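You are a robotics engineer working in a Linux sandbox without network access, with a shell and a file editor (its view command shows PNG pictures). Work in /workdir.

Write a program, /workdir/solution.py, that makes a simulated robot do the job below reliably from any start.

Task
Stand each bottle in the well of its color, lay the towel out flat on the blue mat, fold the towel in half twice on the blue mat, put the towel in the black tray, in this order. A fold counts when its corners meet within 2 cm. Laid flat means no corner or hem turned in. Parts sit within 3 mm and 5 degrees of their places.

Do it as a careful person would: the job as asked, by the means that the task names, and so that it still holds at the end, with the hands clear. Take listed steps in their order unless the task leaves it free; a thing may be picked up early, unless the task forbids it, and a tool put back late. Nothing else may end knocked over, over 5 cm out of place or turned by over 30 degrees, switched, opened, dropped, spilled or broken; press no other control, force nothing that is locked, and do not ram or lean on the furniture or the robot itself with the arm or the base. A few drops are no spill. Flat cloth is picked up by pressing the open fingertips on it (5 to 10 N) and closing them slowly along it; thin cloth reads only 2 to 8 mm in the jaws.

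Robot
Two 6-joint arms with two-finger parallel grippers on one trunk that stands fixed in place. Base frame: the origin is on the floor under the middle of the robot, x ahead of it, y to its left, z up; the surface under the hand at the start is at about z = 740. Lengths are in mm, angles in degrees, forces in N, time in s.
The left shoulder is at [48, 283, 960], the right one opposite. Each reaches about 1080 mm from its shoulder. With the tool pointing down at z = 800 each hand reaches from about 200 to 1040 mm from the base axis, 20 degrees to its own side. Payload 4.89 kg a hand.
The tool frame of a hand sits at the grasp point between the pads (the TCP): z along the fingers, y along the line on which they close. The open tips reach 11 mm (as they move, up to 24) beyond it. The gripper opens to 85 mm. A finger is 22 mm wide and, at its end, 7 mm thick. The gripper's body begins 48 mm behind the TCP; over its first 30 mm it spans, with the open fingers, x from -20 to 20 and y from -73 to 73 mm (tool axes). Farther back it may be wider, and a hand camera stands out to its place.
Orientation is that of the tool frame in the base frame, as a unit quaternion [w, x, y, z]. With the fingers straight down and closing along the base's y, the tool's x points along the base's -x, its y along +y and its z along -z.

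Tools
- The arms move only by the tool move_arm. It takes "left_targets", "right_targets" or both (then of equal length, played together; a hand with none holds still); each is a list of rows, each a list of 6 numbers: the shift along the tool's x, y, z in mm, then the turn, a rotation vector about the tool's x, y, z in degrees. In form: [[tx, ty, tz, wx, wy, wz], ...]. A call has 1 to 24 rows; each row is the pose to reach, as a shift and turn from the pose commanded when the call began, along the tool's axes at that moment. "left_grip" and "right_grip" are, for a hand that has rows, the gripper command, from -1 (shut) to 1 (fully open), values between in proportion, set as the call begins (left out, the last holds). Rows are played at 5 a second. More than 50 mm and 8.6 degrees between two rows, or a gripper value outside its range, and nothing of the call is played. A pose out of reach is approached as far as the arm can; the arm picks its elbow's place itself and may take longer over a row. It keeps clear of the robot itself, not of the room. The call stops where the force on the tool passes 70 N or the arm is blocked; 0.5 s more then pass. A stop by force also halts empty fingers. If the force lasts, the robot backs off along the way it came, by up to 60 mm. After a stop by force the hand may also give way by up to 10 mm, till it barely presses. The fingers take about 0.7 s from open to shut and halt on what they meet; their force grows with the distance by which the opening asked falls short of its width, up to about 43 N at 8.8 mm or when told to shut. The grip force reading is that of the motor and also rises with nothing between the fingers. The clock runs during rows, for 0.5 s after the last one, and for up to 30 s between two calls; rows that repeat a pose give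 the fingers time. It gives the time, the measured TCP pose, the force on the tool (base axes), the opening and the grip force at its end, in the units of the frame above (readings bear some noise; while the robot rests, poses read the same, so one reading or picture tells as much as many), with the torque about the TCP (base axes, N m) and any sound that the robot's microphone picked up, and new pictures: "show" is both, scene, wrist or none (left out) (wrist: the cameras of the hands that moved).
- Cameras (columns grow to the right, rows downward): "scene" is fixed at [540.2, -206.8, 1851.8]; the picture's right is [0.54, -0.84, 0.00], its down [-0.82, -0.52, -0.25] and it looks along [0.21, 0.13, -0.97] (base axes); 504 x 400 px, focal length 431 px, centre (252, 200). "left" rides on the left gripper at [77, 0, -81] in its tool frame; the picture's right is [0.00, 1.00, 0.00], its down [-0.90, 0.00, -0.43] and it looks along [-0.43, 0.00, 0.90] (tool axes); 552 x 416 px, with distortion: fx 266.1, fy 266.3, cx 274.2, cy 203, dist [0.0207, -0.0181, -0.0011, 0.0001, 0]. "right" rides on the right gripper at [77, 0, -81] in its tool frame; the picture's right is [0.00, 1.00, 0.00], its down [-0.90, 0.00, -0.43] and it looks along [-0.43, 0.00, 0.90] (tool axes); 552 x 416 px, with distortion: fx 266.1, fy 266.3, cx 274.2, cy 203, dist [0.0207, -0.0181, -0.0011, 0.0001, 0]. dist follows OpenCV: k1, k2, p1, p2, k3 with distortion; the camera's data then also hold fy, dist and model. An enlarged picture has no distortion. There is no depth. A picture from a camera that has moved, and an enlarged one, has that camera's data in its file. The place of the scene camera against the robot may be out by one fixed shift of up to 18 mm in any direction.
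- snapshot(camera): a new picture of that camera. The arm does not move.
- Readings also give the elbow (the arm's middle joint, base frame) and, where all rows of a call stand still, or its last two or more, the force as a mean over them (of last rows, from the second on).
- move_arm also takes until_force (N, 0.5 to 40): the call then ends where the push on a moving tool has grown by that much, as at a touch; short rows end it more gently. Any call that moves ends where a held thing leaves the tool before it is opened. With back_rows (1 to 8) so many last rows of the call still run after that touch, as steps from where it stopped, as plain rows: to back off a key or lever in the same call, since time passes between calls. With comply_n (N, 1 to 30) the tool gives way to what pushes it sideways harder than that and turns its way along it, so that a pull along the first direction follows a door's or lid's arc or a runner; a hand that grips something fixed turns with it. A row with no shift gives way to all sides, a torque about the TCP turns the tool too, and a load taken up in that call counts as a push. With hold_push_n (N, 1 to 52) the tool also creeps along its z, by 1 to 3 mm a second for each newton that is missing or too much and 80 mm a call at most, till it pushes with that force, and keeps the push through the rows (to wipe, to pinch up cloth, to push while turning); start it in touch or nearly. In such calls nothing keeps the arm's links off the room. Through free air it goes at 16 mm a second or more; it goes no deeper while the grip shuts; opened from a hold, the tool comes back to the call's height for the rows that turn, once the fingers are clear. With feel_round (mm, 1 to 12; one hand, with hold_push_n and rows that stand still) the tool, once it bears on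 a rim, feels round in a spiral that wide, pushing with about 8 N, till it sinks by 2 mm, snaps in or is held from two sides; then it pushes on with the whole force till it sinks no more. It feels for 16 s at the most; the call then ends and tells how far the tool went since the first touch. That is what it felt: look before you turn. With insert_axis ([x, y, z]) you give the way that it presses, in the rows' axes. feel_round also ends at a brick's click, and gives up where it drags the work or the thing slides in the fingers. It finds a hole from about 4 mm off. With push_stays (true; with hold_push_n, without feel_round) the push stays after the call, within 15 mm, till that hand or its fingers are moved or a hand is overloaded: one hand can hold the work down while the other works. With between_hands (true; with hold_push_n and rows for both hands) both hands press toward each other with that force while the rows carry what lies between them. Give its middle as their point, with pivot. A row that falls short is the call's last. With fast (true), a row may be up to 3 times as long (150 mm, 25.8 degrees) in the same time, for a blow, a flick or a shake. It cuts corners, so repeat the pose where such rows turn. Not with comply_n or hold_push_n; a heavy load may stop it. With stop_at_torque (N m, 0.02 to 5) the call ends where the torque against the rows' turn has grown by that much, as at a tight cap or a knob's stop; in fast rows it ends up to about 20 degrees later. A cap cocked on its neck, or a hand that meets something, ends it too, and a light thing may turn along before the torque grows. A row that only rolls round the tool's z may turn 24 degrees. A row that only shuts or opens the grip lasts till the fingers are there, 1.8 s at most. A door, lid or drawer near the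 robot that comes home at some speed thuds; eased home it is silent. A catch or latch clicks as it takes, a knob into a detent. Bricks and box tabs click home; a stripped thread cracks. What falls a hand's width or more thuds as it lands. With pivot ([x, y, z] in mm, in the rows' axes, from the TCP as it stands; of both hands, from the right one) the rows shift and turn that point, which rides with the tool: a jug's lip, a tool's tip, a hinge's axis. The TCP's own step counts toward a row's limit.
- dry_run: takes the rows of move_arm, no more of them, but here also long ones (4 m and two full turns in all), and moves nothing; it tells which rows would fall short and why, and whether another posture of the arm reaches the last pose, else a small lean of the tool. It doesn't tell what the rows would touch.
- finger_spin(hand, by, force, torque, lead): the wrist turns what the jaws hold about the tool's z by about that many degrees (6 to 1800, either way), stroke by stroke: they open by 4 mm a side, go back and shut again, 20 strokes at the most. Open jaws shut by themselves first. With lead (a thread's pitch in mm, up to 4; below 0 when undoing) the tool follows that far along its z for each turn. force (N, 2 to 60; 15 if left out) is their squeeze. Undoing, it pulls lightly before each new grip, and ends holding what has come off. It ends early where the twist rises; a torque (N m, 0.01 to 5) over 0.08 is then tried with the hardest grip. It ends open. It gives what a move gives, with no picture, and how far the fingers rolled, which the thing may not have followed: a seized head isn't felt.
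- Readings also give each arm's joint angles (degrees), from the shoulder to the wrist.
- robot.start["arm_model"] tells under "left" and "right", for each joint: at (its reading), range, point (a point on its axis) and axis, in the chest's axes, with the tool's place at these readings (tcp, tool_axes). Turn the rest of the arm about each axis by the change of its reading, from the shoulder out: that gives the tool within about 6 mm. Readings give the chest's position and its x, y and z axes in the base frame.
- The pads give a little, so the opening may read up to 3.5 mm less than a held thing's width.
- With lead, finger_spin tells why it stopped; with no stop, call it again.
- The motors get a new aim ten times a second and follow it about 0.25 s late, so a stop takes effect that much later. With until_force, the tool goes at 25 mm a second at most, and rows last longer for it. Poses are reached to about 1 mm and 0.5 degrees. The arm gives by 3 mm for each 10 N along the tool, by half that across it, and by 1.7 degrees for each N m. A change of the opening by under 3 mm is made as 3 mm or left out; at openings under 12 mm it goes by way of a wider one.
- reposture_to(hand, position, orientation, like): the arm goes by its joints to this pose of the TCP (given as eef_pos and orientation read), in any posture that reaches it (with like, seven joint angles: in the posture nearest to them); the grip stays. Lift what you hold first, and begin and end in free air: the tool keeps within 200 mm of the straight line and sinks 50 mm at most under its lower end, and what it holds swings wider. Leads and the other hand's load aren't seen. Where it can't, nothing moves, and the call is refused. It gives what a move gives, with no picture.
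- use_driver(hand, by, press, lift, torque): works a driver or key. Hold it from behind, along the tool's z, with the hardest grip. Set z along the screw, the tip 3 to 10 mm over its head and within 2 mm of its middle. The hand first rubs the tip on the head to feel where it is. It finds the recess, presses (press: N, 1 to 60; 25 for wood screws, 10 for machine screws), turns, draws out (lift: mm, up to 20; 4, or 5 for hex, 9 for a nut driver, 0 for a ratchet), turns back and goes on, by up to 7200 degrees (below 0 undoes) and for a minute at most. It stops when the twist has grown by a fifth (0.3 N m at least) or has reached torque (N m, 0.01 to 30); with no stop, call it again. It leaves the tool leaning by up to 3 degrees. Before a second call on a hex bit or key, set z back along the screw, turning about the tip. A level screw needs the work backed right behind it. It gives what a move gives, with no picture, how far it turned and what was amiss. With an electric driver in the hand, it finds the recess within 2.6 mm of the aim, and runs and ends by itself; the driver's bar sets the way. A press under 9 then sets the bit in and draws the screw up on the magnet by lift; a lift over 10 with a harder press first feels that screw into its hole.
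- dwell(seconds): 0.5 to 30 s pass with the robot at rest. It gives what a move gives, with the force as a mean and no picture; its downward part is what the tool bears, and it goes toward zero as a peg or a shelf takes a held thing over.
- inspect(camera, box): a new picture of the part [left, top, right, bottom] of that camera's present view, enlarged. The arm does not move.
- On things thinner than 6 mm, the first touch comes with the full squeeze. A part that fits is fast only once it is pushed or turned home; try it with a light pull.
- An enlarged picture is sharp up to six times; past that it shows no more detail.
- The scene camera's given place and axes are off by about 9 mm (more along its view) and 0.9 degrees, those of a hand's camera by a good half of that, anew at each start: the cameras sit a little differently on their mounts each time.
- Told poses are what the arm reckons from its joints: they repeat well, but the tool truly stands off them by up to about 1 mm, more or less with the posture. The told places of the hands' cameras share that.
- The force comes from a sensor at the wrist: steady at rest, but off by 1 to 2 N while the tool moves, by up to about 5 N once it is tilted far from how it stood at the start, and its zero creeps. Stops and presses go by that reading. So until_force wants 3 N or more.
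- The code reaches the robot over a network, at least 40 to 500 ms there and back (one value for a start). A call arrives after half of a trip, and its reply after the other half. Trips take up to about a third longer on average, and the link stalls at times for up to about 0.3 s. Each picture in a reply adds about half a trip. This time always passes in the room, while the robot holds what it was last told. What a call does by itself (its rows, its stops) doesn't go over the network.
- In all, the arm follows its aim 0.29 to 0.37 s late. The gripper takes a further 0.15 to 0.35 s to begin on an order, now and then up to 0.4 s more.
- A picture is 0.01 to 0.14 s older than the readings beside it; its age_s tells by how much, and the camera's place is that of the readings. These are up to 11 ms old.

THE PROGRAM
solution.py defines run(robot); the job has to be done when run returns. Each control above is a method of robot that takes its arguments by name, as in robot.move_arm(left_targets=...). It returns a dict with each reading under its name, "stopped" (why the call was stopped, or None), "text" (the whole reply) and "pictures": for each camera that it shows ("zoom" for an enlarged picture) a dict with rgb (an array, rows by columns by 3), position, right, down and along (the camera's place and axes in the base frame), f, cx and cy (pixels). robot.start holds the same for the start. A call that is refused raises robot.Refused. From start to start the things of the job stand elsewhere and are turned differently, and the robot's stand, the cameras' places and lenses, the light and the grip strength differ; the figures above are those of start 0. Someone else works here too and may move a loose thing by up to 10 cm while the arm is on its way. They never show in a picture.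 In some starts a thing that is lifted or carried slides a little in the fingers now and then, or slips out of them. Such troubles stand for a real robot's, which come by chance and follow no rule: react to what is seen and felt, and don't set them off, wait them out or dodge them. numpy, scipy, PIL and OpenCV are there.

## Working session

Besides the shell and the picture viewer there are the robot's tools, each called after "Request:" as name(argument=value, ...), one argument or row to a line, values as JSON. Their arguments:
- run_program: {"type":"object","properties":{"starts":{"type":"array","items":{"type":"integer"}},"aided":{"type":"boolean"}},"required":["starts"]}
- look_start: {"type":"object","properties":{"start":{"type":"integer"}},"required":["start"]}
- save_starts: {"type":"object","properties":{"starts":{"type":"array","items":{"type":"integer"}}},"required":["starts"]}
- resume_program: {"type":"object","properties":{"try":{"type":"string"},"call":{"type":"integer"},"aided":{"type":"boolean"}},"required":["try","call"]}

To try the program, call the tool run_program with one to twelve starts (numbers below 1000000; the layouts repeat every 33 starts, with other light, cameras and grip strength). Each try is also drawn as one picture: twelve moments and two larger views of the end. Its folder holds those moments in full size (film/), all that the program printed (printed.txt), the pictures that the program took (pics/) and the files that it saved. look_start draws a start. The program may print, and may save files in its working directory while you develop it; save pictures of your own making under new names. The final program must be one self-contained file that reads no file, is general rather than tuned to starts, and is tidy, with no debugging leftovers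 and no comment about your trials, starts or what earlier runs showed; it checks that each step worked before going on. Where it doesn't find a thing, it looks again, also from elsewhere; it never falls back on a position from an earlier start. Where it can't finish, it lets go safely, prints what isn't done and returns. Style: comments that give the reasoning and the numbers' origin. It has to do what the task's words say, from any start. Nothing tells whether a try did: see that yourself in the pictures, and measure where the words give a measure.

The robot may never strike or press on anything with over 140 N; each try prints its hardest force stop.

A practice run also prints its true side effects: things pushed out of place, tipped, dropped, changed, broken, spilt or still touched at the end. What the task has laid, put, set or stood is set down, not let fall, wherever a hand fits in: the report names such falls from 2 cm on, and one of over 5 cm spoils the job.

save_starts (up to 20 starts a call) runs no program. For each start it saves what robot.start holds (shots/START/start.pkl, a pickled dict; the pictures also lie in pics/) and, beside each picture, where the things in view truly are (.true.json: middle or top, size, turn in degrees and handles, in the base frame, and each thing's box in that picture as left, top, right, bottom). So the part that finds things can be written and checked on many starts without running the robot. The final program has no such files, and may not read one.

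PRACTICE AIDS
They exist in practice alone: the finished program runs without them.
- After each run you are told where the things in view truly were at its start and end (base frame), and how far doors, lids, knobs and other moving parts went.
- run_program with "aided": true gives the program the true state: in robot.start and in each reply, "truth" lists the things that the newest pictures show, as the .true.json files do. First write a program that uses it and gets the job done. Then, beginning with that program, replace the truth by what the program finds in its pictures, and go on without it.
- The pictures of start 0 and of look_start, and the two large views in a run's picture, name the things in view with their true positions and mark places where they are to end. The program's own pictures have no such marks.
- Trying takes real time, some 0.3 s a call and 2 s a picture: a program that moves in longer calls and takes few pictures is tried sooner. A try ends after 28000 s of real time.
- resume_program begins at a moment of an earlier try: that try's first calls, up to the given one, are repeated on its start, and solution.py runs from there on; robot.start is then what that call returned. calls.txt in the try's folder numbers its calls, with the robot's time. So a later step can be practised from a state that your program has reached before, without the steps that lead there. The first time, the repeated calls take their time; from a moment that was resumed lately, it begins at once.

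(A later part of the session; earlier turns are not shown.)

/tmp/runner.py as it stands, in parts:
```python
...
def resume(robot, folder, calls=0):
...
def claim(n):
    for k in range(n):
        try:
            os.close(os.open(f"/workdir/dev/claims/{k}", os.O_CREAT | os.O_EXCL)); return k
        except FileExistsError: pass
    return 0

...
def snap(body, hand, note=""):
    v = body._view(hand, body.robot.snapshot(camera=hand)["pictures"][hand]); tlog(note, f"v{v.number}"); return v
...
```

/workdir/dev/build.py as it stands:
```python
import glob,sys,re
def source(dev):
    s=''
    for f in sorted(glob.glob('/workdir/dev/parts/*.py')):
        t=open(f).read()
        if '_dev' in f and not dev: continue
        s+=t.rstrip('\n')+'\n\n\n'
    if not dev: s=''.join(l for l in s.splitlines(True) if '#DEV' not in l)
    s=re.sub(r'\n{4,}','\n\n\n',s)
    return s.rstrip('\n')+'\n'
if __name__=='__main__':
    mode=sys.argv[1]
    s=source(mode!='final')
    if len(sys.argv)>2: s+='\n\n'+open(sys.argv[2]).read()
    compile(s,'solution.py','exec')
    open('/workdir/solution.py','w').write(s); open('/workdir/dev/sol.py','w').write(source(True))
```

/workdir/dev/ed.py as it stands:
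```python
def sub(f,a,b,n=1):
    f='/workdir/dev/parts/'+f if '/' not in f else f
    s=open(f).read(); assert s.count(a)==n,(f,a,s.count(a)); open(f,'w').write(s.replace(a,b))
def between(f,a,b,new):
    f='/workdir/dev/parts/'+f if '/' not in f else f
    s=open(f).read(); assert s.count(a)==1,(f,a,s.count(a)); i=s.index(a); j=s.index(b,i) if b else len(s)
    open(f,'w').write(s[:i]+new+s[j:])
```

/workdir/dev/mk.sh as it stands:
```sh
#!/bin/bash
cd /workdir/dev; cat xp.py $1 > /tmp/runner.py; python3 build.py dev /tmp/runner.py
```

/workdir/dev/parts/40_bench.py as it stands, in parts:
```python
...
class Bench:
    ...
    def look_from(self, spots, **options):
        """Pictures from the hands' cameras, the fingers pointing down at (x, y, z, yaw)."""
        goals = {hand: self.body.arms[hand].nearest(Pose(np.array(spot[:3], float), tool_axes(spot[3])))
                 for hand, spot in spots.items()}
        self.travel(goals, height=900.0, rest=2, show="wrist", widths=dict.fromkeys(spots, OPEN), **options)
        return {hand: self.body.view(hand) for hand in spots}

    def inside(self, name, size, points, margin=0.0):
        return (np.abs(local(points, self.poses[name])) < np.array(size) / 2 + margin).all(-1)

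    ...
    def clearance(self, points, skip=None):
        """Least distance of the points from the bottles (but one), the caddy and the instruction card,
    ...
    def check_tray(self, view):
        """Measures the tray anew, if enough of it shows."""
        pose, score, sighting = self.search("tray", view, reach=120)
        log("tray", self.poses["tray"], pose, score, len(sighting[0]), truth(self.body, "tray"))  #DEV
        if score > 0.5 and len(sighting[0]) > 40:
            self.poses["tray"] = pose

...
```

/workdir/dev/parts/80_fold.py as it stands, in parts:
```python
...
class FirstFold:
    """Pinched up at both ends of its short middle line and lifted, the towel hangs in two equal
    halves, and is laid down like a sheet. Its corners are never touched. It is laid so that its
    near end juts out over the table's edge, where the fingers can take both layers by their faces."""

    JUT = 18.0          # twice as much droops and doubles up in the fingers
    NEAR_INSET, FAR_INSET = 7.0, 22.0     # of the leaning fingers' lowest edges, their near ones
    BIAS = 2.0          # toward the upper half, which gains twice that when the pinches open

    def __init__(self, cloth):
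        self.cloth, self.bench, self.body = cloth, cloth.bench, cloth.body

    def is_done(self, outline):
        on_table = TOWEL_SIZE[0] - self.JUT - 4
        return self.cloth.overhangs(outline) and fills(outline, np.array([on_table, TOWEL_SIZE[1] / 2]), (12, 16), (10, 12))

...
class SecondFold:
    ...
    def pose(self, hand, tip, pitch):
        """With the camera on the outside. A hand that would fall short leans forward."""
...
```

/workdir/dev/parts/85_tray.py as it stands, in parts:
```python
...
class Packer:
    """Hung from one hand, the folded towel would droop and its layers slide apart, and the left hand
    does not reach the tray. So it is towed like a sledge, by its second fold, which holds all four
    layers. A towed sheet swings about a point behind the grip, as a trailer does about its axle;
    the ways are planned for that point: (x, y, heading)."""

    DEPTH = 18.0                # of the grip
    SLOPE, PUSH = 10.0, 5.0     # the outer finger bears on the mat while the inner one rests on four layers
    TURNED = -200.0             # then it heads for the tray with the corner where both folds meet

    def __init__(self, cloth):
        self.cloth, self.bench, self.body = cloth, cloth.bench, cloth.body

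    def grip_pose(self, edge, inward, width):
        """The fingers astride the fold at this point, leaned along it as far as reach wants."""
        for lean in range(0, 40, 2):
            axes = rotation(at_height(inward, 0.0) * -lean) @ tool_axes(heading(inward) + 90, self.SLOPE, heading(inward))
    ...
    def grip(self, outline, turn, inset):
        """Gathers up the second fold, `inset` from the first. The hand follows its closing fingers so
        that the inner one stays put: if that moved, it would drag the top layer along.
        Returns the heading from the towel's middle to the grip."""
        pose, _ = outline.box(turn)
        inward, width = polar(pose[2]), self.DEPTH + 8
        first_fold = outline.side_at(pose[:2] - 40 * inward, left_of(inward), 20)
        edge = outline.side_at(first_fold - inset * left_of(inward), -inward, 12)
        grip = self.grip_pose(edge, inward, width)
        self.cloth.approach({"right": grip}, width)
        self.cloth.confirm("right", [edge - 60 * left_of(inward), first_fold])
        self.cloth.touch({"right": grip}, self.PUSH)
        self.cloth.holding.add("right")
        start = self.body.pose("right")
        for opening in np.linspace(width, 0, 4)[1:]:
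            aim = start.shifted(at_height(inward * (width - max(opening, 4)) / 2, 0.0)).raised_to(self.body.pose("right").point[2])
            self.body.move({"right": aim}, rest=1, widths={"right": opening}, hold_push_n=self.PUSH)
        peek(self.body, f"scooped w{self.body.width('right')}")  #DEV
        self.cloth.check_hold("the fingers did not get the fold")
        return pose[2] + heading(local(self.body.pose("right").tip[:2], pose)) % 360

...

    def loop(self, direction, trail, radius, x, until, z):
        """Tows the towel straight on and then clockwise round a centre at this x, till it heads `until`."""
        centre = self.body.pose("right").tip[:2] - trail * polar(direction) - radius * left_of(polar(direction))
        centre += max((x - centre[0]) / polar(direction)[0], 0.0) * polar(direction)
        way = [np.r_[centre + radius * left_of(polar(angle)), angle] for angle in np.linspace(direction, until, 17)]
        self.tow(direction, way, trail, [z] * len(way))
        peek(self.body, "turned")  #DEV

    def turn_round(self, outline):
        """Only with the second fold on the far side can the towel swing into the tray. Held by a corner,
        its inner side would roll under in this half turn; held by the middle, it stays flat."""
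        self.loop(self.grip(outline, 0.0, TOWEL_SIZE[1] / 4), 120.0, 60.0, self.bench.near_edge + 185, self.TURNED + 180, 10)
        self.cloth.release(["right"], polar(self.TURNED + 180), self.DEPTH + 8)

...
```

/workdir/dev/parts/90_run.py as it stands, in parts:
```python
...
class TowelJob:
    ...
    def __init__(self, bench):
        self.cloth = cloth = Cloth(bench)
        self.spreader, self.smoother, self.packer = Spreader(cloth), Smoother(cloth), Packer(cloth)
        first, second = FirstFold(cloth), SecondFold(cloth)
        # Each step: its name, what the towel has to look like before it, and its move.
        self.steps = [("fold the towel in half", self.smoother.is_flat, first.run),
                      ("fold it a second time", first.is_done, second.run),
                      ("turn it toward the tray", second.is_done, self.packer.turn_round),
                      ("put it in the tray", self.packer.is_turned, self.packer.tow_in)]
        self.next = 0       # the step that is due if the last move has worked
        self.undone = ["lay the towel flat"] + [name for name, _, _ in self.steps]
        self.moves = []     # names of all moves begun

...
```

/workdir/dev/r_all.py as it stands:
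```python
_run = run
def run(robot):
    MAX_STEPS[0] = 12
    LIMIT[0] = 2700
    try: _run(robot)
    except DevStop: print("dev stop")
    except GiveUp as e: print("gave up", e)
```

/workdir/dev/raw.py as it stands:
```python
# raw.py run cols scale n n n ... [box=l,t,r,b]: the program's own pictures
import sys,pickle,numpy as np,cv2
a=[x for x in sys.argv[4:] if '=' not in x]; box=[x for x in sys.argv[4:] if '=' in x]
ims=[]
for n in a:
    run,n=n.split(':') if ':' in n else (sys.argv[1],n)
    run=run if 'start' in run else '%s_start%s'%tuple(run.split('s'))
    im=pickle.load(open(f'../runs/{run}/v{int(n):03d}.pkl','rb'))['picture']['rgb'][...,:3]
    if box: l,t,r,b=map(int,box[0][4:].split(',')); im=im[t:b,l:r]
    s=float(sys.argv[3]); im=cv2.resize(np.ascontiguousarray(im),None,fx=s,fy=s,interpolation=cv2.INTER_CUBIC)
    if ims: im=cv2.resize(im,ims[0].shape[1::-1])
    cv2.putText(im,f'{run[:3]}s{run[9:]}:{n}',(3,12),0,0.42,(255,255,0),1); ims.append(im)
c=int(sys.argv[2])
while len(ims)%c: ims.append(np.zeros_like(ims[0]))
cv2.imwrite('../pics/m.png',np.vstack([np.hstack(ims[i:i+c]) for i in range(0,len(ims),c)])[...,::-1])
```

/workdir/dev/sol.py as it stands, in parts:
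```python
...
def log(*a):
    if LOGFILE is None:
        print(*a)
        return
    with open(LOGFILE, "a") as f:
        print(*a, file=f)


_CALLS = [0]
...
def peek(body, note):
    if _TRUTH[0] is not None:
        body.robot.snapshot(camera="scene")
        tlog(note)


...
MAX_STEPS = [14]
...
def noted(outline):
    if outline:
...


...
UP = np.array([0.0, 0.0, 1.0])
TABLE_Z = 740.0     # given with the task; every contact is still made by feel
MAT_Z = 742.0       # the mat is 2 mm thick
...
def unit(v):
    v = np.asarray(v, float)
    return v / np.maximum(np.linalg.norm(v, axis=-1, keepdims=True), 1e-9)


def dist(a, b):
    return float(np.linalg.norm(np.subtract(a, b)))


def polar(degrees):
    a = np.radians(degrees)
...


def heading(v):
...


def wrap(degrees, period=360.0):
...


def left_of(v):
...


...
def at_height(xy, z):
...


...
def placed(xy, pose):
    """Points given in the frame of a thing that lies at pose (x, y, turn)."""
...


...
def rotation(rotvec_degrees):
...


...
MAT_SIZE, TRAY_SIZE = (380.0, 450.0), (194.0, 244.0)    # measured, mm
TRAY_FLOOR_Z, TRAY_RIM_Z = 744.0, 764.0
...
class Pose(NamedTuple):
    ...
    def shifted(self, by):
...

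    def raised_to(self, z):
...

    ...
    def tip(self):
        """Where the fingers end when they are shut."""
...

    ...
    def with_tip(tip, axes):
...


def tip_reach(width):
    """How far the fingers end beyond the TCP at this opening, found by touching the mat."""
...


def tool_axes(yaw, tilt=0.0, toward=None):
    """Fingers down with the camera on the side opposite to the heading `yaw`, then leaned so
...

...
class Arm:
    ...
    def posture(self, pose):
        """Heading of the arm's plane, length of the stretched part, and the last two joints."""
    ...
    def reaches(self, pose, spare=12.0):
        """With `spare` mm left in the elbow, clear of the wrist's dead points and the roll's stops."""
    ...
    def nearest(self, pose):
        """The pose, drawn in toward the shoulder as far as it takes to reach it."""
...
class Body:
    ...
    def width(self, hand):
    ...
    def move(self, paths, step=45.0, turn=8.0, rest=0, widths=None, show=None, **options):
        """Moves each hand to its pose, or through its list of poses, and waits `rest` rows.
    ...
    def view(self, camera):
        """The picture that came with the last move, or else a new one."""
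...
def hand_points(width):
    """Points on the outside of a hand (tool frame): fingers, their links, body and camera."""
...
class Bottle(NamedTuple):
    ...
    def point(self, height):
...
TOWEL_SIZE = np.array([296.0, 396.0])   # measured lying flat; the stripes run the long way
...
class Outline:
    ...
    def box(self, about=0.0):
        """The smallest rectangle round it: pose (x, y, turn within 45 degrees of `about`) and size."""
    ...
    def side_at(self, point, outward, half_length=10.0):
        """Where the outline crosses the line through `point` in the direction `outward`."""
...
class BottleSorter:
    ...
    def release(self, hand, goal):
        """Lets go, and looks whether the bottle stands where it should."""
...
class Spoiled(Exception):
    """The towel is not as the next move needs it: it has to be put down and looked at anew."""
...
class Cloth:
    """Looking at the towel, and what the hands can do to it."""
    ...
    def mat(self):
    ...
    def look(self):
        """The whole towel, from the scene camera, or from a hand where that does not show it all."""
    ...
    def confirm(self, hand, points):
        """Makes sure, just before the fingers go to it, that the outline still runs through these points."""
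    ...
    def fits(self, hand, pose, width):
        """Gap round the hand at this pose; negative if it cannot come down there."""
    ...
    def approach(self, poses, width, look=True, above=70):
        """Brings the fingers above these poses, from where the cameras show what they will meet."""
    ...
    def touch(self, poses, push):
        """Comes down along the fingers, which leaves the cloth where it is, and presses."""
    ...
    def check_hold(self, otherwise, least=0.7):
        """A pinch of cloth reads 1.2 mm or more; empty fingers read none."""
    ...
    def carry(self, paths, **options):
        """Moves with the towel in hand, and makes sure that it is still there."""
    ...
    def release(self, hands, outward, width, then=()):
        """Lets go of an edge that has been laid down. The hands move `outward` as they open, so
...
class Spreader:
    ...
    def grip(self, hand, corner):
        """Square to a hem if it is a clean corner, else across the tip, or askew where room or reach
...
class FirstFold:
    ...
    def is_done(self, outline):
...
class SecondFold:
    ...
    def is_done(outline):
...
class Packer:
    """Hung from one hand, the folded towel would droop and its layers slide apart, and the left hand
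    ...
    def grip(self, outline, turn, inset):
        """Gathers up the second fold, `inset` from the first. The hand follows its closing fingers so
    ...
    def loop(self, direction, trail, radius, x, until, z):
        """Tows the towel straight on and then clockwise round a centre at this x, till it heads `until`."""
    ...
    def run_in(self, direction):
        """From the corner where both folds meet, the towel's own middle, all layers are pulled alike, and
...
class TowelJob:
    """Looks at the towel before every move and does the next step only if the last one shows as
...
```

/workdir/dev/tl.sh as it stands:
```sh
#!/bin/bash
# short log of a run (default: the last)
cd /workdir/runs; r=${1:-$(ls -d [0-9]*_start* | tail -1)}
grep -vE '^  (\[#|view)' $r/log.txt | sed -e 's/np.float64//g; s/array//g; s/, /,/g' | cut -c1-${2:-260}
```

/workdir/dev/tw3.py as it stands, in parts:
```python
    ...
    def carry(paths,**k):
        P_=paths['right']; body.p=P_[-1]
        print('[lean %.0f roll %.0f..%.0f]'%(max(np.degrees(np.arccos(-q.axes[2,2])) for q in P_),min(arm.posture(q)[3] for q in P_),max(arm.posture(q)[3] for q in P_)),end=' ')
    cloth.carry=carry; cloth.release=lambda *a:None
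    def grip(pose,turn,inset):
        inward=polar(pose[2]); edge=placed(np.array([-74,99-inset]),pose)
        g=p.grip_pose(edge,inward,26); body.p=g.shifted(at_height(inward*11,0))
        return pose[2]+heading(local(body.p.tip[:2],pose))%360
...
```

```bash
cd /workdir/dev; python3 - <<'E'
from ed import *
sub('parts/85_tray.py','''        peek(self.body, f"scooped w{self.body.width('right')}")  #DEV
        self.cloth.check_hold("the fingers did not get the fold")
''','''        self.cloth.carry({"right": self.body.pose("right").shifted(self.LIFT * UP)}, step=6, rest=1)
        peek(self.body, f"scooped w{self.body.width('right')}")  #DEV
''')
sub('parts/85_tray.py','''    TURNED =''','''    LIFT = 10.0                 # the squeezed fold bulges out below the fingertips
    TURNED =''')
sub('parts/85_tray.py','''x, until, z):''','''x, until, z=None):''')
sub('parts/85_tray.py','''[z] * len(way))''','''[z or self.body.pose("right").tip[2] - TABLE_Z] * len(way))''')
sub('parts/85_tray.py','''self.TURNED + 180, 10)
''','''self.TURNED + 190)
        self.body.move({"right": self.body.pose("right").shifted(-self.LIFT * UP)}, step=6)
''')
sub('parts/80_fold.py','BIAS = 2.0 ','BIAS = 6.0 ')
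E
cat > r5.py <<'E'
def run(robot):
    body, bench = resume(robot, "077_start12", 183)
    MAX_STEPS[0] = 2
    job = TowelJob(bench); job.next = 2
    try: job.run()
    except DevStop: pass
    log("calls", _CALLS[0], job.undone)
E
./mk.sh r5.py
```

```text
(no output)
```

Request:
resume_program(
  try="077_start12",
  call=183,
  aided=true,
)

```text
start 12: the program ran to its end; ended at 530 s after 33 calls; force stops 0; side effects: none; picture: runs/078_start12/film.png
truly, at the start (base frame, mm): color wheel caddy middle [693.0, -364.0, 758.0], turned 13.0 degrees; white squeeze bottle middle [786.0, 2.0, 798.0], turned 166.0 degrees; red squeeze bottle middle [925.0, 39.0, 798.0], turned 22.0 degrees; orange squeeze bottle middle [830.0, -162.0, 798.0], turned 179.0 degrees; yellow squeeze bottle middle [913.0, -148.0, 798.0], turned 59.0 degrees; green squeeze bottle middle [679.0, 35.0, 798.0], turned 78.0 degrees; blue squeeze bottle middle [773.0, -81.0, 798.0], turned 124.0 degrees; purple squeeze bottle middle [910.0, -52.0, 798.0], turned -178.0 degrees; towel middle [826.0, 359.0, 760.0], its own corners [[809.0, 337.0, 753.0], [912.0, 256.0, 758.0], [873.0, 362.0, 758.0], [728.0, 466.0, 741.0]], 27% lying open; blue mat top [815.0, -15.0, 742.0], turned -90.0 degrees; linen tray top [925.0, -398.0, 744.0], turned -96.0 degrees; black tray middle [925.0, -398.0, 752.0], turned -96.0 degrees
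truly, at the end (base frame, mm): color wheel caddy middle [693.0, -364.0, 758.0], turned 13.0 degrees; white squeeze bottle middle [693.0, -365.0, 804.0], turned 166.0 degrees; red squeeze bottle middle [709.0, -312.0, 804.0], turned 92.0 degrees; orange squeeze bottle middle [747.0, -351.0, 804.0], turned -161.0 degrees; yellow squeeze bottle middle [731.0, -405.0, 804.0], turned 59.0 degrees; green squeeze bottle middle [678.0, -416.0, 804.0], turned 62.0 degrees; blue squeeze bottle middle [640.0, -377.0, 804.0], turned 134.0 degrees; purple squeeze bottle middle [656.0, -324.0, 804.0], turned 147.0 degrees; towel middle [851.0, 139.0, 753.0], its own corners [[813.0, 245.0, 744.0], [824.0, 251.0, 743.0], [822.0, 242.0, 741.0], [819.0, 225.0, 758.0]], 23% lying open; blue mat top [815.0, -15.0, 742.0], turned -90.0 degrees; linen tray top [925.0, -398.0, 744.0], turned -96.0 degrees
```

```bash
cd /workdir/dev; ./tl.sh 078_start12 230
```

```text
T #185 look [[868,-89,746],[868,-94,745],[867,-85,743],[866,-79,753]] 0.26 771.0 d01 5 d23 12 d03 12 d12 9 max 17 v2 area 0.254 open 1.00 [796.4   5.5   0.4] [152.7 203.1] [148.  199.8] [151.1 202. ] [(870,-92,0.8),(872,107,0.7),(
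fills [0.  1.8] [1. 3.] [3.1 4. ] [4.7 5.1] 1.017
== step turn it toward the tray #185
lean 0
confirm [0.7 3.7]
T #193 scooped w3.7 [[865,-89,746],[865,-93,745],[864,-84,743],[862,-77,753]] 0.23 775.0 d01 4 d23 12 d03 14 d12 9 max 18
T #197 turned [[822,246,744],[824,250,742],[822,242,741],[818,225,752]] 0.19 803.0 d01 5 d23 21 d03 23 d12 8 max 28
T #200 opened [[824,246,744],[826,250,742],[823,241,741],[819,222,753]] 0.21 788.0 d01 5 d23 23 d03 26 d12 10 max 31
T #204 look [[824,246,744],[826,250,742],[823,241,741],[819,222,753]] 0.22 780.0 d01 5 d23 23 d03 26 d12 10 max 31 v5 area 0.214 open 1.00 [852.7 131.  -23.7] [151.3 195.2] [ 94.9 154.5] [150.  194.6] [(962,191,0.1),(823,249,0.4),
fills [-53.1 -43.5] [ -1.1 -16.4] [ 2.  -3.4] [ 3.3 -2.8] 0.858
== step open #204
near look left [823.3 249.3] 0.4074074074074074 -> (([824.6,250.3]),91,0.61)
SPOILED the fingers closed on nothing
T #216 look [[813,245,744],[824,251,743],[822,242,741],[819,225,758]] 0.23 783.0 d01 13 d23 24 d03 25 d12 9 max 30 v8 area 0.221 open 1.00 [853.2 136.2 -20.3] [156.3 193.5] [104.9 154. ] [155.3 192.4] [(958,193,0.1),(812,245,0.3),
== step open #216
calls 216 ['lay the towel flat','fold the towel in half','fold it a second time','turn it toward the tray','put it in the tray']
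```

```bash
cd /workdir/dev; python3 raw.py 078s12 2 1 3 5; grep -A18 "turn it toward the tray #" ../runs/078_start12/log.txt | cut -c1-170
```

```text
== step turn it toward the tray #185
lean 0
  [#186 468.5s/198] R[711.    5.  839.3] e[ 1.8 -0.9  0.1] F[-0.1 -0.9  0.7] w25.5 {'right_grip': -0.39} 
  view 3 right
confirm [0.7 3.7]
  [#187 470.6s/202] R[720.7   6.1 772.3] e[-0.3  0.1  0.1] F[ 0.4 -0.1  1.1] w25.5  
  [#188 472.1s/208] R[720.7   6.3 769.7] e[ 0.   0.2 -2.6] F[-0.2 -0.4  3.6] w25.5 T[ 4.1 -7.4 -1.8] lev-9.68 {'hold_push_n': 5.0} 
  [#189 473.3s/213] R[726.    6.7 770.6] e[1.  0.4 0.9] F[-0.2 -0.8  3.6] w15.6 T[  1.1 -11.5  -2. ] lev-9.93 {'hold_push_n': 5.0, 'right_grip': -0.59} 
  [#190 475.1s/222] R[728.4   6.7 772.6] e[-1.   0.3  2. ] F[-1.9 -0.2  8.6] w7.6 T[  2.2 -20.7  -2.5] lev-9.69 {'hold_push_n': 5.0, 'right_grip': -0.8} 
  [#191 476.3s/228] R[730.9   6.3 773. ] e[-0.8 -0.1  0.4] F[-3.  -0.4  5.3] w7.1 T[ -4.9 -14.8  -3.7] lev-9.28 {'hold_push_n': 5.0, 'right_grip': -1.0} 
  [#192 478.4s/238] R[731.7   5.6 780.9] e[ 0.8 -0.7 -2.1] F[ 0.4 -0.9  0.6] w3.7  
T #193 scooped w3.7 [[865, -89, 746], [865, -93, 745], [864, -84, 743], [862, -77, 753]] 0.23 775.0 d01 4 d23 12 d03 14 d12 9 max 18
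  [#194 484.1s/266] R[664.5 156.6 780.5] e[-226.6   59.1    0.5] F[-0.5 -1.4  0.1] w3.7  
  [#195 489.6s/298] R[857.1 152.8 779.5] e[-34.   55.3  -0.5] F[-0.7  0.4  1.6] w3.2  
  [#196 492.2s/313] R[891.4  97.3 779.7] e[ 0.3 -0.2 -0.3] F[-0.4  1.1  0.7] w3.2  
T #197 turned [[822, 246, 744], [824, 250, 742], [822, 242, 741], [818, 225, 752]] 0.19 803.0 d01 5 d23 21 d03 23 d12 8 max 28
  [#198 493.5s/321] R[891.3  97.5 774.6] e[-0.1  0.2  4.9] F[-1.1 -0.6  9.8] w3.2  
  [#199 494.8s/328] R[895.6  95.5 774.5] e[-0.4 -0.3 -3.1] F[0.1 0.1 4.5] w26.9 {'right_grip': -0.39} 
T #200 opened [[824, 246, 744], [826, 250, 742], [823, 241, 741], [819, 222, 753]] 0.21 788.0 d01 5 d23 23 d03 26 d12 10 max 31
```

View /workdir/pics/m.png

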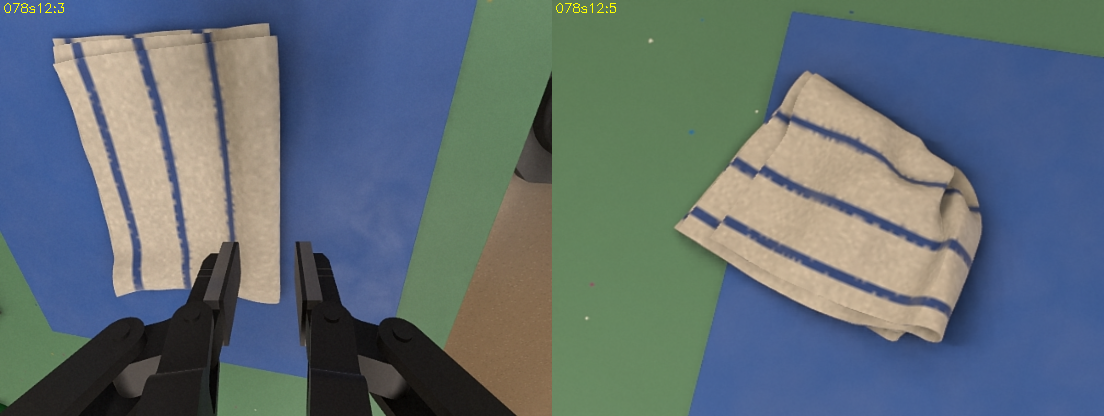

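```bash
cd /workdir/dev; rm -f claims/*; cat > r5.py <<'E'
def run(robot):
    body, bench = resume(robot, "077_start12", 183)
    cloth = Cloth(bench); p = Packer(cloth)
    r, z, trail, dx = [(60, 35, 140, 0), (35, 60, 140, 20), (20, 90, 125, 30)][claim(3)]
    log("variant", r, z, trail)
    try:
        d = p.grip(cloth.look(), 0.0, 20.0)
        p.loop(d, trail, r, cloth.mat[0] + dx, -82.0, z)
        snap(body, "right", "turned"); body.view("scene")
        p.run_in(-82.0)
        log("done", p.is_done())
    except Spoiled as e: log("SPOILED", e)
    log("calls", _CALLS[0])
E
./mk.sh r5.py
```

```text
(no output)
```

Request:
resume_program(
  try="077_start12",
  call=183,
  aided=true,
)

```text
start 12: the program ran to its end; ended at 516 s after 26 calls; force stops 0; side effects: none; picture: runs/079_start12/film.png
truly, at the start (base frame, mm): color wheel caddy middle [693.0, -364.0, 758.0], turned 13.0 degrees; white squeeze bottle middle [786.0, 2.0, 798.0], turned 166.0 degrees; red squeeze bottle middle [925.0, 39.0, 798.0], turned 22.0 degrees; orange squeeze bottle middle [830.0, -162.0, 798.0], turned 179.0 degrees; yellow squeeze bottle middle [913.0, -148.0, 798.0], turned 59.0 degrees; green squeeze bottle middle [679.0, 35.0, 798.0], turned 78.0 degrees; blue squeeze bottle middle [773.0, -81.0, 798.0], turned 124.0 degrees; purple squeeze bottle middle [910.0, -52.0, 798.0], turned -178.0 degrees; towel middle [826.0, 359.0, 760.0], its own corners [[809.0, 337.0, 753.0], [912.0, 256.0, 758.0], [873.0, 362.0, 758.0], [728.0, 466.0, 741.0]], 27% lying open; blue mat top [815.0, -15.0, 742.0], turned -90.0 degrees; linen tray top [925.0, -398.0, 744.0], turned -96.0 degrees; black tray middle [925.0, -398.0, 752.0], turned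 -96.0 degrees
truly, at the end (base frame, mm): color wheel caddy middle [693.0, -364.0, 758.0], turned 13.0 degrees; white squeeze bottle middle [693.0, -365.0, 804.0], turned 166.0 degrees; red squeeze bottle middle [709.0, -312.0, 804.0], turned 92.0 degrees; orange squeeze bottle middle [747.0, -351.0, 804.0], turned -161.0 degrees; yellow squeeze bottle middle [731.0, -405.0, 804.0], turned 59.0 degrees; green squeeze bottle middle [678.0, -416.0, 804.0], turned 62.0 degrees; blue squeeze bottle middle [640.0, -377.0, 804.0], turned 134.0 degrees; purple squeeze bottle middle [656.0, -324.0, 804.0], turned 147.0 degrees; towel middle [937.0, -402.0, 750.0], its own corners [[902.0, -291.0, 748.0], [904.0, -287.0, 747.0], [904.0, -295.0, 745.0], [902.0, -296.0, 755.0]], 25% lying open; blue mat top [815.0, -15.0, 742.0], turned -90.0 degrees; linen tray top [925.0, -398.0, 744.0], turned -96.0 degrees; black tray middle [925.0, -398.0, 752.0], turned -96.0 degrees; blue paint jar middle [1240.0, -621.0, 791.0], turned -108.0 degrees
```

Request:
resume_program(
  try="077_start12",
  call=183,
  aided=true,
)

```text
start 12: the program ran to its end; ended at 514 s after 25 calls; force stops 0; side effects: none; picture: runs/080_start12/film.png
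truly, at the start (base frame, mm): color wheel caddy middle [693.0, -364.0, 758.0], turned 13.0 degrees; white squeeze bottle middle [786.0, 2.0, 798.0], turned 166.0 degrees; red squeeze bottle middle [925.0, 39.0, 798.0], turned 22.0 degrees; orange squeeze bottle middle [830.0, -162.0, 798.0], turned 179.0 degrees; yellow squeeze bottle middle [913.0, -148.0, 798.0], turned 59.0 degrees; green squeeze bottle middle [679.0, 35.0, 798.0], turned 78.0 degrees; blue squeeze bottle middle [773.0, -81.0, 798.0], turned 124.0 degrees; purple squeeze bottle middle [910.0, -52.0, 798.0], turned -178.0 degrees; towel middle [826.0, 359.0, 760.0], its own corners [[809.0, 337.0, 753.0], [912.0, 256.0, 758.0], [873.0, 362.0, 758.0], [728.0, 466.0, 741.0]], 27% lying open; blue mat top [815.0, -15.0, 742.0], turned -90.0 degrees; linen tray top [925.0, -398.0, 744.0], turned -96.0 degrees; black tray middle [925.0, -398.0, 752.0], turned -96.0 degrees
truly, at the end (base frame, mm): color wheel caddy middle [693.0, -364.0, 758.0], turned 13.0 degrees; white squeeze bottle middle [693.0, -365.0, 804.0], turned 166.0 degrees; red squeeze bottle middle [709.0, -312.0, 804.0], turned 92.0 degrees; orange squeeze bottle middle [747.0, -351.0, 804.0], turned -161.0 degrees; yellow squeeze bottle middle [731.0, -405.0, 804.0], turned 59.0 degrees; green squeeze bottle middle [678.0, -416.0, 804.0], turned 62.0 degrees; blue squeeze bottle middle [640.0, -377.0, 804.0], turned 134.0 degrees; purple squeeze bottle middle [656.0, -324.0, 804.0], turned 147.0 degrees; towel middle [932.0, -401.0, 758.0], its own corners [[849.0, -317.0, 745.0], [849.0, -320.0, 745.0], [856.0, -326.0, 745.0], [852.0, -315.0, 750.0]], 18% lying open; blue mat top [815.0, -15.0, 742.0], turned -90.0 degrees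; linen tray top [925.0, -398.0, 744.0], turned -96.0 degrees; black tray middle [925.0, -398.0, 752.0], turned -96.0 degrees; blue paint jar middle [1240.0, -621.0, 791.0], turned -108.0 degrees
```

```bash
cd /workdir/dev; for r in 079 080; do ./tl.sh ${r}_start12 200; done; cat top.py
```

```text
variant 60 35 140
T #185 look [[868,-89,746],[868,-94,745],[867,-85,743],[866,-79,753]] 0.26 771.0 d01 5 d23 12 d03 12 d12 9 max 17 v2 area 0.255 open 1.00 [796.2   5.5   0.3] [152.7 203.4] [148. 200.] [151.1 202. ] [(
lean 0
confirm [1.7 0.8]
T #194 scooped w3.9 [[868,-88,746],[868,-93,745],[867,-85,743],[866,-77,753]] 0.25 770.0 d01 5 d23 13 d03 13 d12 8 max 18
T #198 turned [[887,153,746],[889,157,745],[887,150,743],[889,145,752]] 0.16 799.0 d01 5 d23 10 d03 10 d12 8 max 14
T #199 turned [[887,153,746],[889,157,745],[887,150,743],[889,145,752]] 0.16 799.0 d01 5 d23 10 d03 10 d12 8 max 14 v4
tray [ 926.  -398.9   -6.5] [ 927.9 -400.    -6.8] 0.6666666666666666 65 ([925.0,-398.0,744.0],-96.0,None)
direction -82.0 [-81.9 -82.  -82.3 -82.8 -83.5 -84.3 -85.2 -86.2 -87.2 -88.1 -89.1 -90. ] -69.32918681320874 [868.6 121.5] [ 906.2 -329. ]
T #205 in the tray [[902,-290,748],[904,-287,747],[905,-294,745],[902,-296,755]] 0.24 780.0 d01 4 d23 11 d03 9 d12 7 max 12 v7
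T #207 opened [[902,-291,748],[904,-287,747],[904,-295,745],[902,-296,755]] 0.25 776.0 d01 5 d23 10 d03 9 d12 8 max 12
T #209 look [[902,-291,748],[904,-287,747],[904,-295,745],[902,-296,755]] 0.25 776.0 d01 5 d23 10 d03 9 d12 8 max 12 v8 area 0.265 open 0.10 [ 938.3 -403.1  -18.9] [164.6 204.7] [153.  193.9] [164.4 2
inside [(0.94),(1.0),(1.0)]
done True
calls 209
variant 35 60 140
T #185 look [[868,-89,746],[868,-94,745],[867,-85,743],[866,-79,753]] 0.26 771.0 d01 5 d23 12 d03 12 d12 9 max 17 v2 area 0.255 open 1.00 [796.2   5.5   0.3] [152.7 203.4] [148. 200.] [151.1 202. ] [(
lean 0
confirm [1.7 0.8]
T #194 scooped w3.9 [[868,-89,746],[868,-93,745],[867,-85,743],[866,-78,753]] 0.25 770.0 d01 4 d23 12 d03 13 d12 8 max 17
T #198 turned [[810,47,743],[812,48,743],[816,44,743],[807,40,746]] 0.15 814.0 d01 2 d23 10 d03 8 d12 6 max 10
T #199 turned [[810,47,743],[812,48,743],[816,44,743],[806,40,746]] 0.14 814.0 d01 2 d23 11 d03 9 d12 6 max 11 v4
tray [ 926.  -398.9   -6.5] [ 923.6 -399.4   -5.9] 0.631578947368421 50 ([925.0,-398.0,752.0],-96.0,0)
direction -82.0 [-81.5 -81.3 -81.3 -81.7 -82.3 -83.1 -84.1 -85.2 -86.4 -87.6 -88.8 -90. ] -68.4365835907306 [863.9  51. ] [ 900.7 -328.6]
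T #204 in the tray [[849,-319,746],[850,-321,745],[857,-326,745],[853,-316,752]] 0.17 783.0 d01 2 d23 13 d03 8 d12 9 max 13 v7
T #206 opened [[849,-317,745],[849,-320,745],[856,-326,745],[852,-315,750]] 0.18 783.0 d01 3 d23 13 d03 6 d12 9 max 13
T #208 look [[849,-317,745],[849,-320,745],[856,-326,745],[852,-315,750]] 0.18 781.0 d01 3 d23 13 d03 6 d12 9 max 13 v8 area 0.200 open 0.00 [ 925.5 -415.3   -1.5] [167.2 208.3] [72.3 71.1] [156.7 201
inside [(1.0),(1.0),(1.0)]
done True
calls 208
# top.py run:view ... : the tray from above
import sys
from vv import *
ims=[]
for it in sys.argv[1:]:
    run,n=it.split(':'); run='%s_start%s'%tuple(run.split('s'))
    f=sorted(glob.glob(f'../runs/{run}/v*.pkl'))[-1] if n=='' else f'../runs/{run}/v{int(n):03d}.pkl'
    v=load(f); t=pickle.load(open(f'../runs/{run}/bench.pkl','rb'))['poses']['tray']
    im=np.clip(ortho(v,t[0]-140,t[0]+140,t[1]-160,t[1]+160,0.85,750.),0,255).astype(np.uint8).copy()
    cv2.putText(im,it,(3,12),0,0.42,(255,255,255),1); ims.append(cv2.resize(im,(376,329)))
c=min(4,len(ims))
while len(ims)%c: ims.append(np.zeros_like(ims[0]))
cv2.imwrite('../pics/m.png',np.vstack([np.hstack(ims[i:i+c]) for i in range(0,len(ims),c)])[...,::-1])
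```

```bash
cd /workdir/dev; python3 raw.py 079s12 3 0.7 4 7 8; cp ../pics/m.png ../pics/a.png; python3 raw.py 080s12 3 0.7 4 7 8; python3 -c "
import cv2,numpy as np
a=cv2.imread('/workdir/pics/a.png');b=cv2.imread('/workdir/pics/m.png');cv2.imwrite('/workdir/pics/m.png',np.vstack([a,b]))"
```

```text
(no output)
```

View /workdir/pics/m.png

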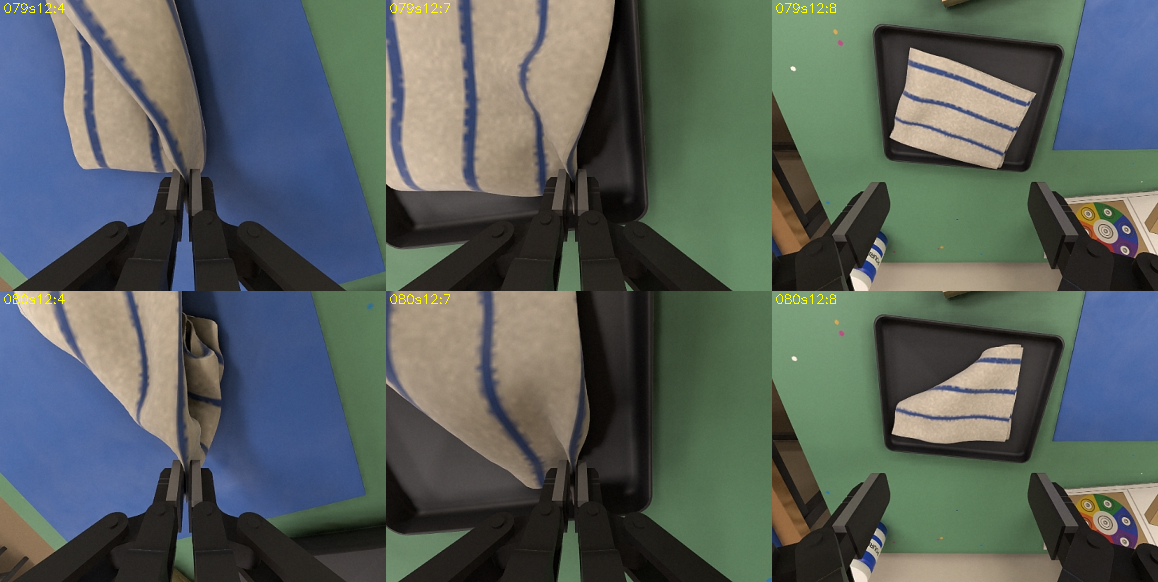

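```bash
cd /workdir/dev; cat > tw4.py <<'E'
from tw import *
for lean in range(0,80,6):
    out=[]
    for spare in (12,5):
        D=max(d for d in range(700,1150,2) if arm.reaches(Pose.with_tip(at_height(arm.base[:2]+d*polar(25),775),tool_axes(20,lean,25)),spare))
        out.append(D)
    print(lean,out,end='; ')
E
python3 tw4.py; grep -n "^  \[#19[4-8]" ../runs/079_start12/log.txt | cut -c1-150
```

```text
0 [910, 916]; 6 [938, 946]; 12 [966, 972]; 18 [990, 998]; 24 [1014, 1020]; 30 [1034, 1042]; 36 [1052, 1058]; 42 [1066, 1072]; 48 [1076, 1082]; 54 [1082, 1090]; 60 [1084, 1092]; 66 [1082, 1090]; 72 [1076, 1082]; 78 [1064, 1072]; 17:  [#195 486.2s/113] R[828.5 225.9 797.1] e[-65.1 278.5  -2.7] F[ 3.7 -3.1 -1.4] w3.9  
18:  [#196 491.8s/172] R[944.7  13.4 798.8] e[51.1 66.  -1. ] F[ 0.6 -0.1  0.4] w3.9  
19:  [#197 494.5s/189] R[893.3 -53.6 800.9] e[-0.3 -1.   1.1] F[0.7 0.2 0.1] w3.9  
```

```bash
cd /workdir/dev; cat > parts/85_tray.py <<'E'
# ---------------------------------------------------------------- step 4: into the tray

class Packer:
    """Hung from one hand, the folded towel would droop and its layers fan out, and the left hand does
    not reach the tray. So it is towed like a sledge, by the corner where both folds meet. That is the
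    towel's own middle: all layers are pulled alike, and the swept-back sides ride up over the rim.
    A towed sheet swings about a point behind the grip, as a trailer does about its axle, and the
    way is planned for that point."""

    INSET, DEPTH = 20.0, 18.0   # of the grip from the first fold and from the second
    WIDTH = DEPTH + 8
    SLOPE, PUSH = 10.0, 5.0     # the outer finger bears on the mat while the inner one rests on four layers
    TRAIL, LOW = 140.0, 35.0    # from the axle to the grip, and the grip's height, on the mat
    RADIUS = 60.0               # in a tighter turn the inner side rolls under
    # In the tray (across: away from the robot; along: toward the mat). Towed by a corner, the towel
    # is 236 mm broad: its far side ends up just inside the rim, and its near side passes the caddy.
    AXLE, LAST_GRIP = np.array([-30.0, 68.0]), np.array([50.0, -86.0])

    def __init__(self, cloth):
        self.cloth, self.bench, self.body = cloth, cloth.bench, cloth.body

    def run(self, outline):
        self.bench.check_tray(self.body.view("scene"))
        self.run_in(self.turn_round(self.grip(outline)))

    def grip(self, outline):
        """Gathers up the corner. The hand follows its closing fingers so that the inner one stays
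        put, or that would drag the top layer along. Returns the heading from the middle to the grip."""
        pose, _ = outline.box()
        inward = polar(pose[2])
        first_fold = outline.side_at(pose[:2] - 40 * inward, left_of(inward), 20)
        edge = outline.side_at(first_fold - self.INSET * left_of(inward), -inward, 12)
        axes = tool_axes(pose[2] + 90, self.SLOPE, pose[2])
        middle = at_height(edge + (self.DEPTH - self.WIDTH / 2) * inward, MAT_Z + 1 + (self.WIDTH / 2 + 7) * abs(axes[2, 1]))
        grip = Pose(middle - tip_reach(self.WIDTH) * axes[:, 2], axes)
        if self.cloth.fits("right", grip, self.WIDTH) < 5:
            raise Spoiled("the folded towel is out of reach")
        self.cloth.approach({"right": grip}, self.WIDTH)
        self.cloth.confirm("right", [edge - 60 * left_of(inward), first_fold])
        self.cloth.touch({"right": grip}, self.PUSH)
        self.cloth.holding.add("right")
        start = self.body.pose("right")
        for opening in np.linspace(self.WIDTH, 0, 4)[1:]:
            aim = start.shifted(at_height(inward * (self.WIDTH - max(opening, 4)) / 2, 0.0))
            self.body.move({"right": aim.raised_to(self.body.pose("right").point[2])}, rest=1,
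                           widths={"right": opening}, hold_push_n=self.PUSH)
        self.cloth.carry({"right": self.body.pose("right").shifted(10 * UP)}, step=6, rest=1)
        peek(self.body, f"scooped w{self.body.width('right')}")  #DEV
        return heading(self.body.pose("right").tip[:2] - pose[:2]) % 360

    def tow(self, direction, way, trail):
        """Leads the axle, `trail` behind the grip and now heading in `direction`, along a way of
        (point, heading, height of the grip over the table). The hand leans only as reach wants it."""
        arm, path = self.body.arms["right"], []
        for axle, new, z in way:
            tip = at_height(axle + trail * polar(new), TABLE_Z + z)
            axes = rotation((new - direction) * UP) @ self.body.pose("right").axes
            outward = at_height(-left_of(unit((tip - arm.base)[:2])), 0.0)
            poses = [Pose.with_tip(tip, rotation(outward * lean) @ axes) for lean in range(0, 62, 2)]
            pose = next((pose for pose in poses if arm.reaches(pose)), arm.nearest(poses[-1]))
            if self.bench.clearance(pose.point + hand_points(5) @ pose.axes.T) < 3:
                raise Spoiled("there is no room to tow the towel")
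            path.append(pose)
        self.cloth.carry({"right": path}, step=13, rest=1)

    def in_tray(self, point):
        x, y, turn = self.bench.poses["tray"]
        return placed(point, np.array([x, y, wrap(turn, 180)]))

    def turn_round(self, direction):
        """The corner points away from the tray, and the caddy bars the short way round. So the towel goes
        straight on and then clockwise round the mat's middle, till it heads for the tray."""
        centre = self.body.pose("right").tip[:2] - self.TRAIL * polar(direction) - self.RADIUS * left_of(polar(direction))
        centre += max((self.cloth.mat[0] - centre[0]) / polar(direction)[0], 0.0) * polar(direction)
        ahead = self.in_tray(self.AXLE) - centre
        last = heading(ahead) - np.degrees(np.arcsin(self.RADIUS / np.linalg.norm(ahead))) + 4
        self.tow(direction, [(centre + self.RADIUS * left_of(polar(angle)), angle, self.LOW)
                             for angle in np.linspace(direction, last, 17)], self.TRAIL)
        peek(self.body, "turned")  #DEV
        return last

    def run_in(self, direction):
        """Up over the rim, and a last swing about the axle, which lays the towel square."""
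        trail = dist(self.AXLE, self.LAST_GRIP)     # longer than before, as the rim lifts the front
        start = self.body.pose("right").tip[:2] - trail * polar(direction)
        self.bench.check_tray(self.body.view("scene"))
        axle, last_grip = self.in_tray(self.AXLE), self.in_tray(self.LAST_GRIP)
        run = heading(axle - start)
        log("direction", direction, run, heading(last_grip - axle), start, axle)  #DEV
        way = [(axle - rest * polar(run), run, z) for rest, z in
               ((min(330, 0.8 * dist(start, axle)), self.LOW), (250, 62), (110, 62), (0, 45))]
        way += [(axle, run + share * (heading(last_grip - axle) - run), z) for share, z in
                ((0.25, 45), (0.5, 45), (0.7, 41), (0.85, 31), (1, 18))]
        self.tow(direction, way, trail)
        snap(self.body, "right", "in the tray")  #DEV
        self.cloth.release(["right"], polar(wrap(self.bench.poses["tray"][2], 180)), self.WIDTH)

    def is_done(self):
        """It lies within the rim and is about as large as before: no layer has slid out or flapped open."""
        tray = self.bench.poses["tray"]
        view = self.bench.look_from({"right": (tray[0] + 10, tray[1], 960, 0)})["right"]
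        outline = self.cloth.outline(view, tray[:2], 220, z=TRAY_FLOOR_Z + 10)
        noted(outline)  #DEV
        log("inside", outline and [round(self.bench.inside("tray", TRAY_SIZE, outline.points, m).mean(), 2) for m in (0, 8, 16)])  #DEV
        return bool(outline and 0.19 < outline.area / TOWEL_SIZE.prod() < 0.29
                    and self.bench.inside("tray", TRAY_SIZE, outline.points, 8).mean() > 0.9)
E
python3 - <<'E'
from ed import *
sub('parts/90_run.py','''                      ("turn it toward the tray", second.is_done, self.packer.turn_round),
                      ("put it in the tray", self.packer.is_turned, self.packer.tow_in)]''','''                      ("put it in the tray", second.is_done, self.packer.run)]''')
s=open('tw3.py').read()
a=s.index("    def grip(pose"); 
s=s[:a]+'''    def grip(pose):
        inward=polar(pose[2]); edge=placed(np.array([-74+16,99-20]),pose)
        body.p=Pose.with_tip(at_height(edge,755),tool_axes(90,10,0))
        return heading(edge-pose[:2])
    p.grip=grip
    print(n,end=' ')
    try: p.run(np.array([m[0]-22,y0+4,0.]))
    except Spoiled as e: print('SPOILED',e,end='')
    print(end=' | ' if n%2==0 else '\\n')
'''
s=s.replace("print('[lean %.0f roll %.0f..%.0f]'%(","print('[short %.0f lean %.0f roll %.0f..%.0f]'%(max(arm.posture(q)[1] for q in P_)-arm.stretch,")
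open('tw3.py','w').write(s)
E
./mk.sh r_all.py; python3 tw3.py
```

```text
0 [short -12 lean 39 roll -55..132] [short -15 lean 8 roll 92..126]  | 1 [short -13 lean 40 roll -55..130] [short -18 lean 10 roll 82..126] 
2 [short -12 lean 39 roll -55..134] [short -15 lean 8 roll 87..129]  | 3 [short -12 lean 40 roll -55..127] [short -12 lean 10 roll 90..121] 
4 [short -12 lean 40 roll -55..129] [short -12 lean 11 roll 79..124]  | 5 [short -12 lean 40 roll -55..129] [short -15 lean 8 roll 88..125] 
6 [short -12 lean 39 roll -55..132] [short -15 lean 8 roll 80..127]  | 7 [short -12 lean 52 roll -53..135] [short -14 lean 10 roll 75..130] 
8 [short -12 lean 42 roll -55..129] [short -12 lean 11 roll 85..128]  | 9 [short -12 lean 40 roll -55..131] [short -13 lean 8 roll 84..127] 
10 [short -13 lean 40 roll -55..130] [short -17 lean 10 roll 81..126]  | 11 [short -13 lean 39 roll -55..132] [short -18 lean 8 roll 80..127] 
12 [short -12 lean 40 roll -55..131] [short -13 lean 8 roll 89..127]  | 13 [short -13 lean 40 roll -55..128] [short -12 lean 10 roll 89..123] 
14 [short -13 lean 39 roll -55..133] [short -13 lean 8 roll 79..127]  | 15 [short -12 lean 38 roll -55..131] [short -13 lean 8 roll 84..119] 
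16 [short -12 lean 54 roll -57..135] [short -15 lean 15 roll 74..123]  | 17 [short -13 lean 40 roll -55..129] [short -15 lean 10 roll 83..124] 
18 [short -12 lean 53 roll -52..131] [short -15 lean 11 roll 95..130]  | 19 [short -12 lean 41 roll -54..131] [short -12 lean 8 roll 88..130] 
```

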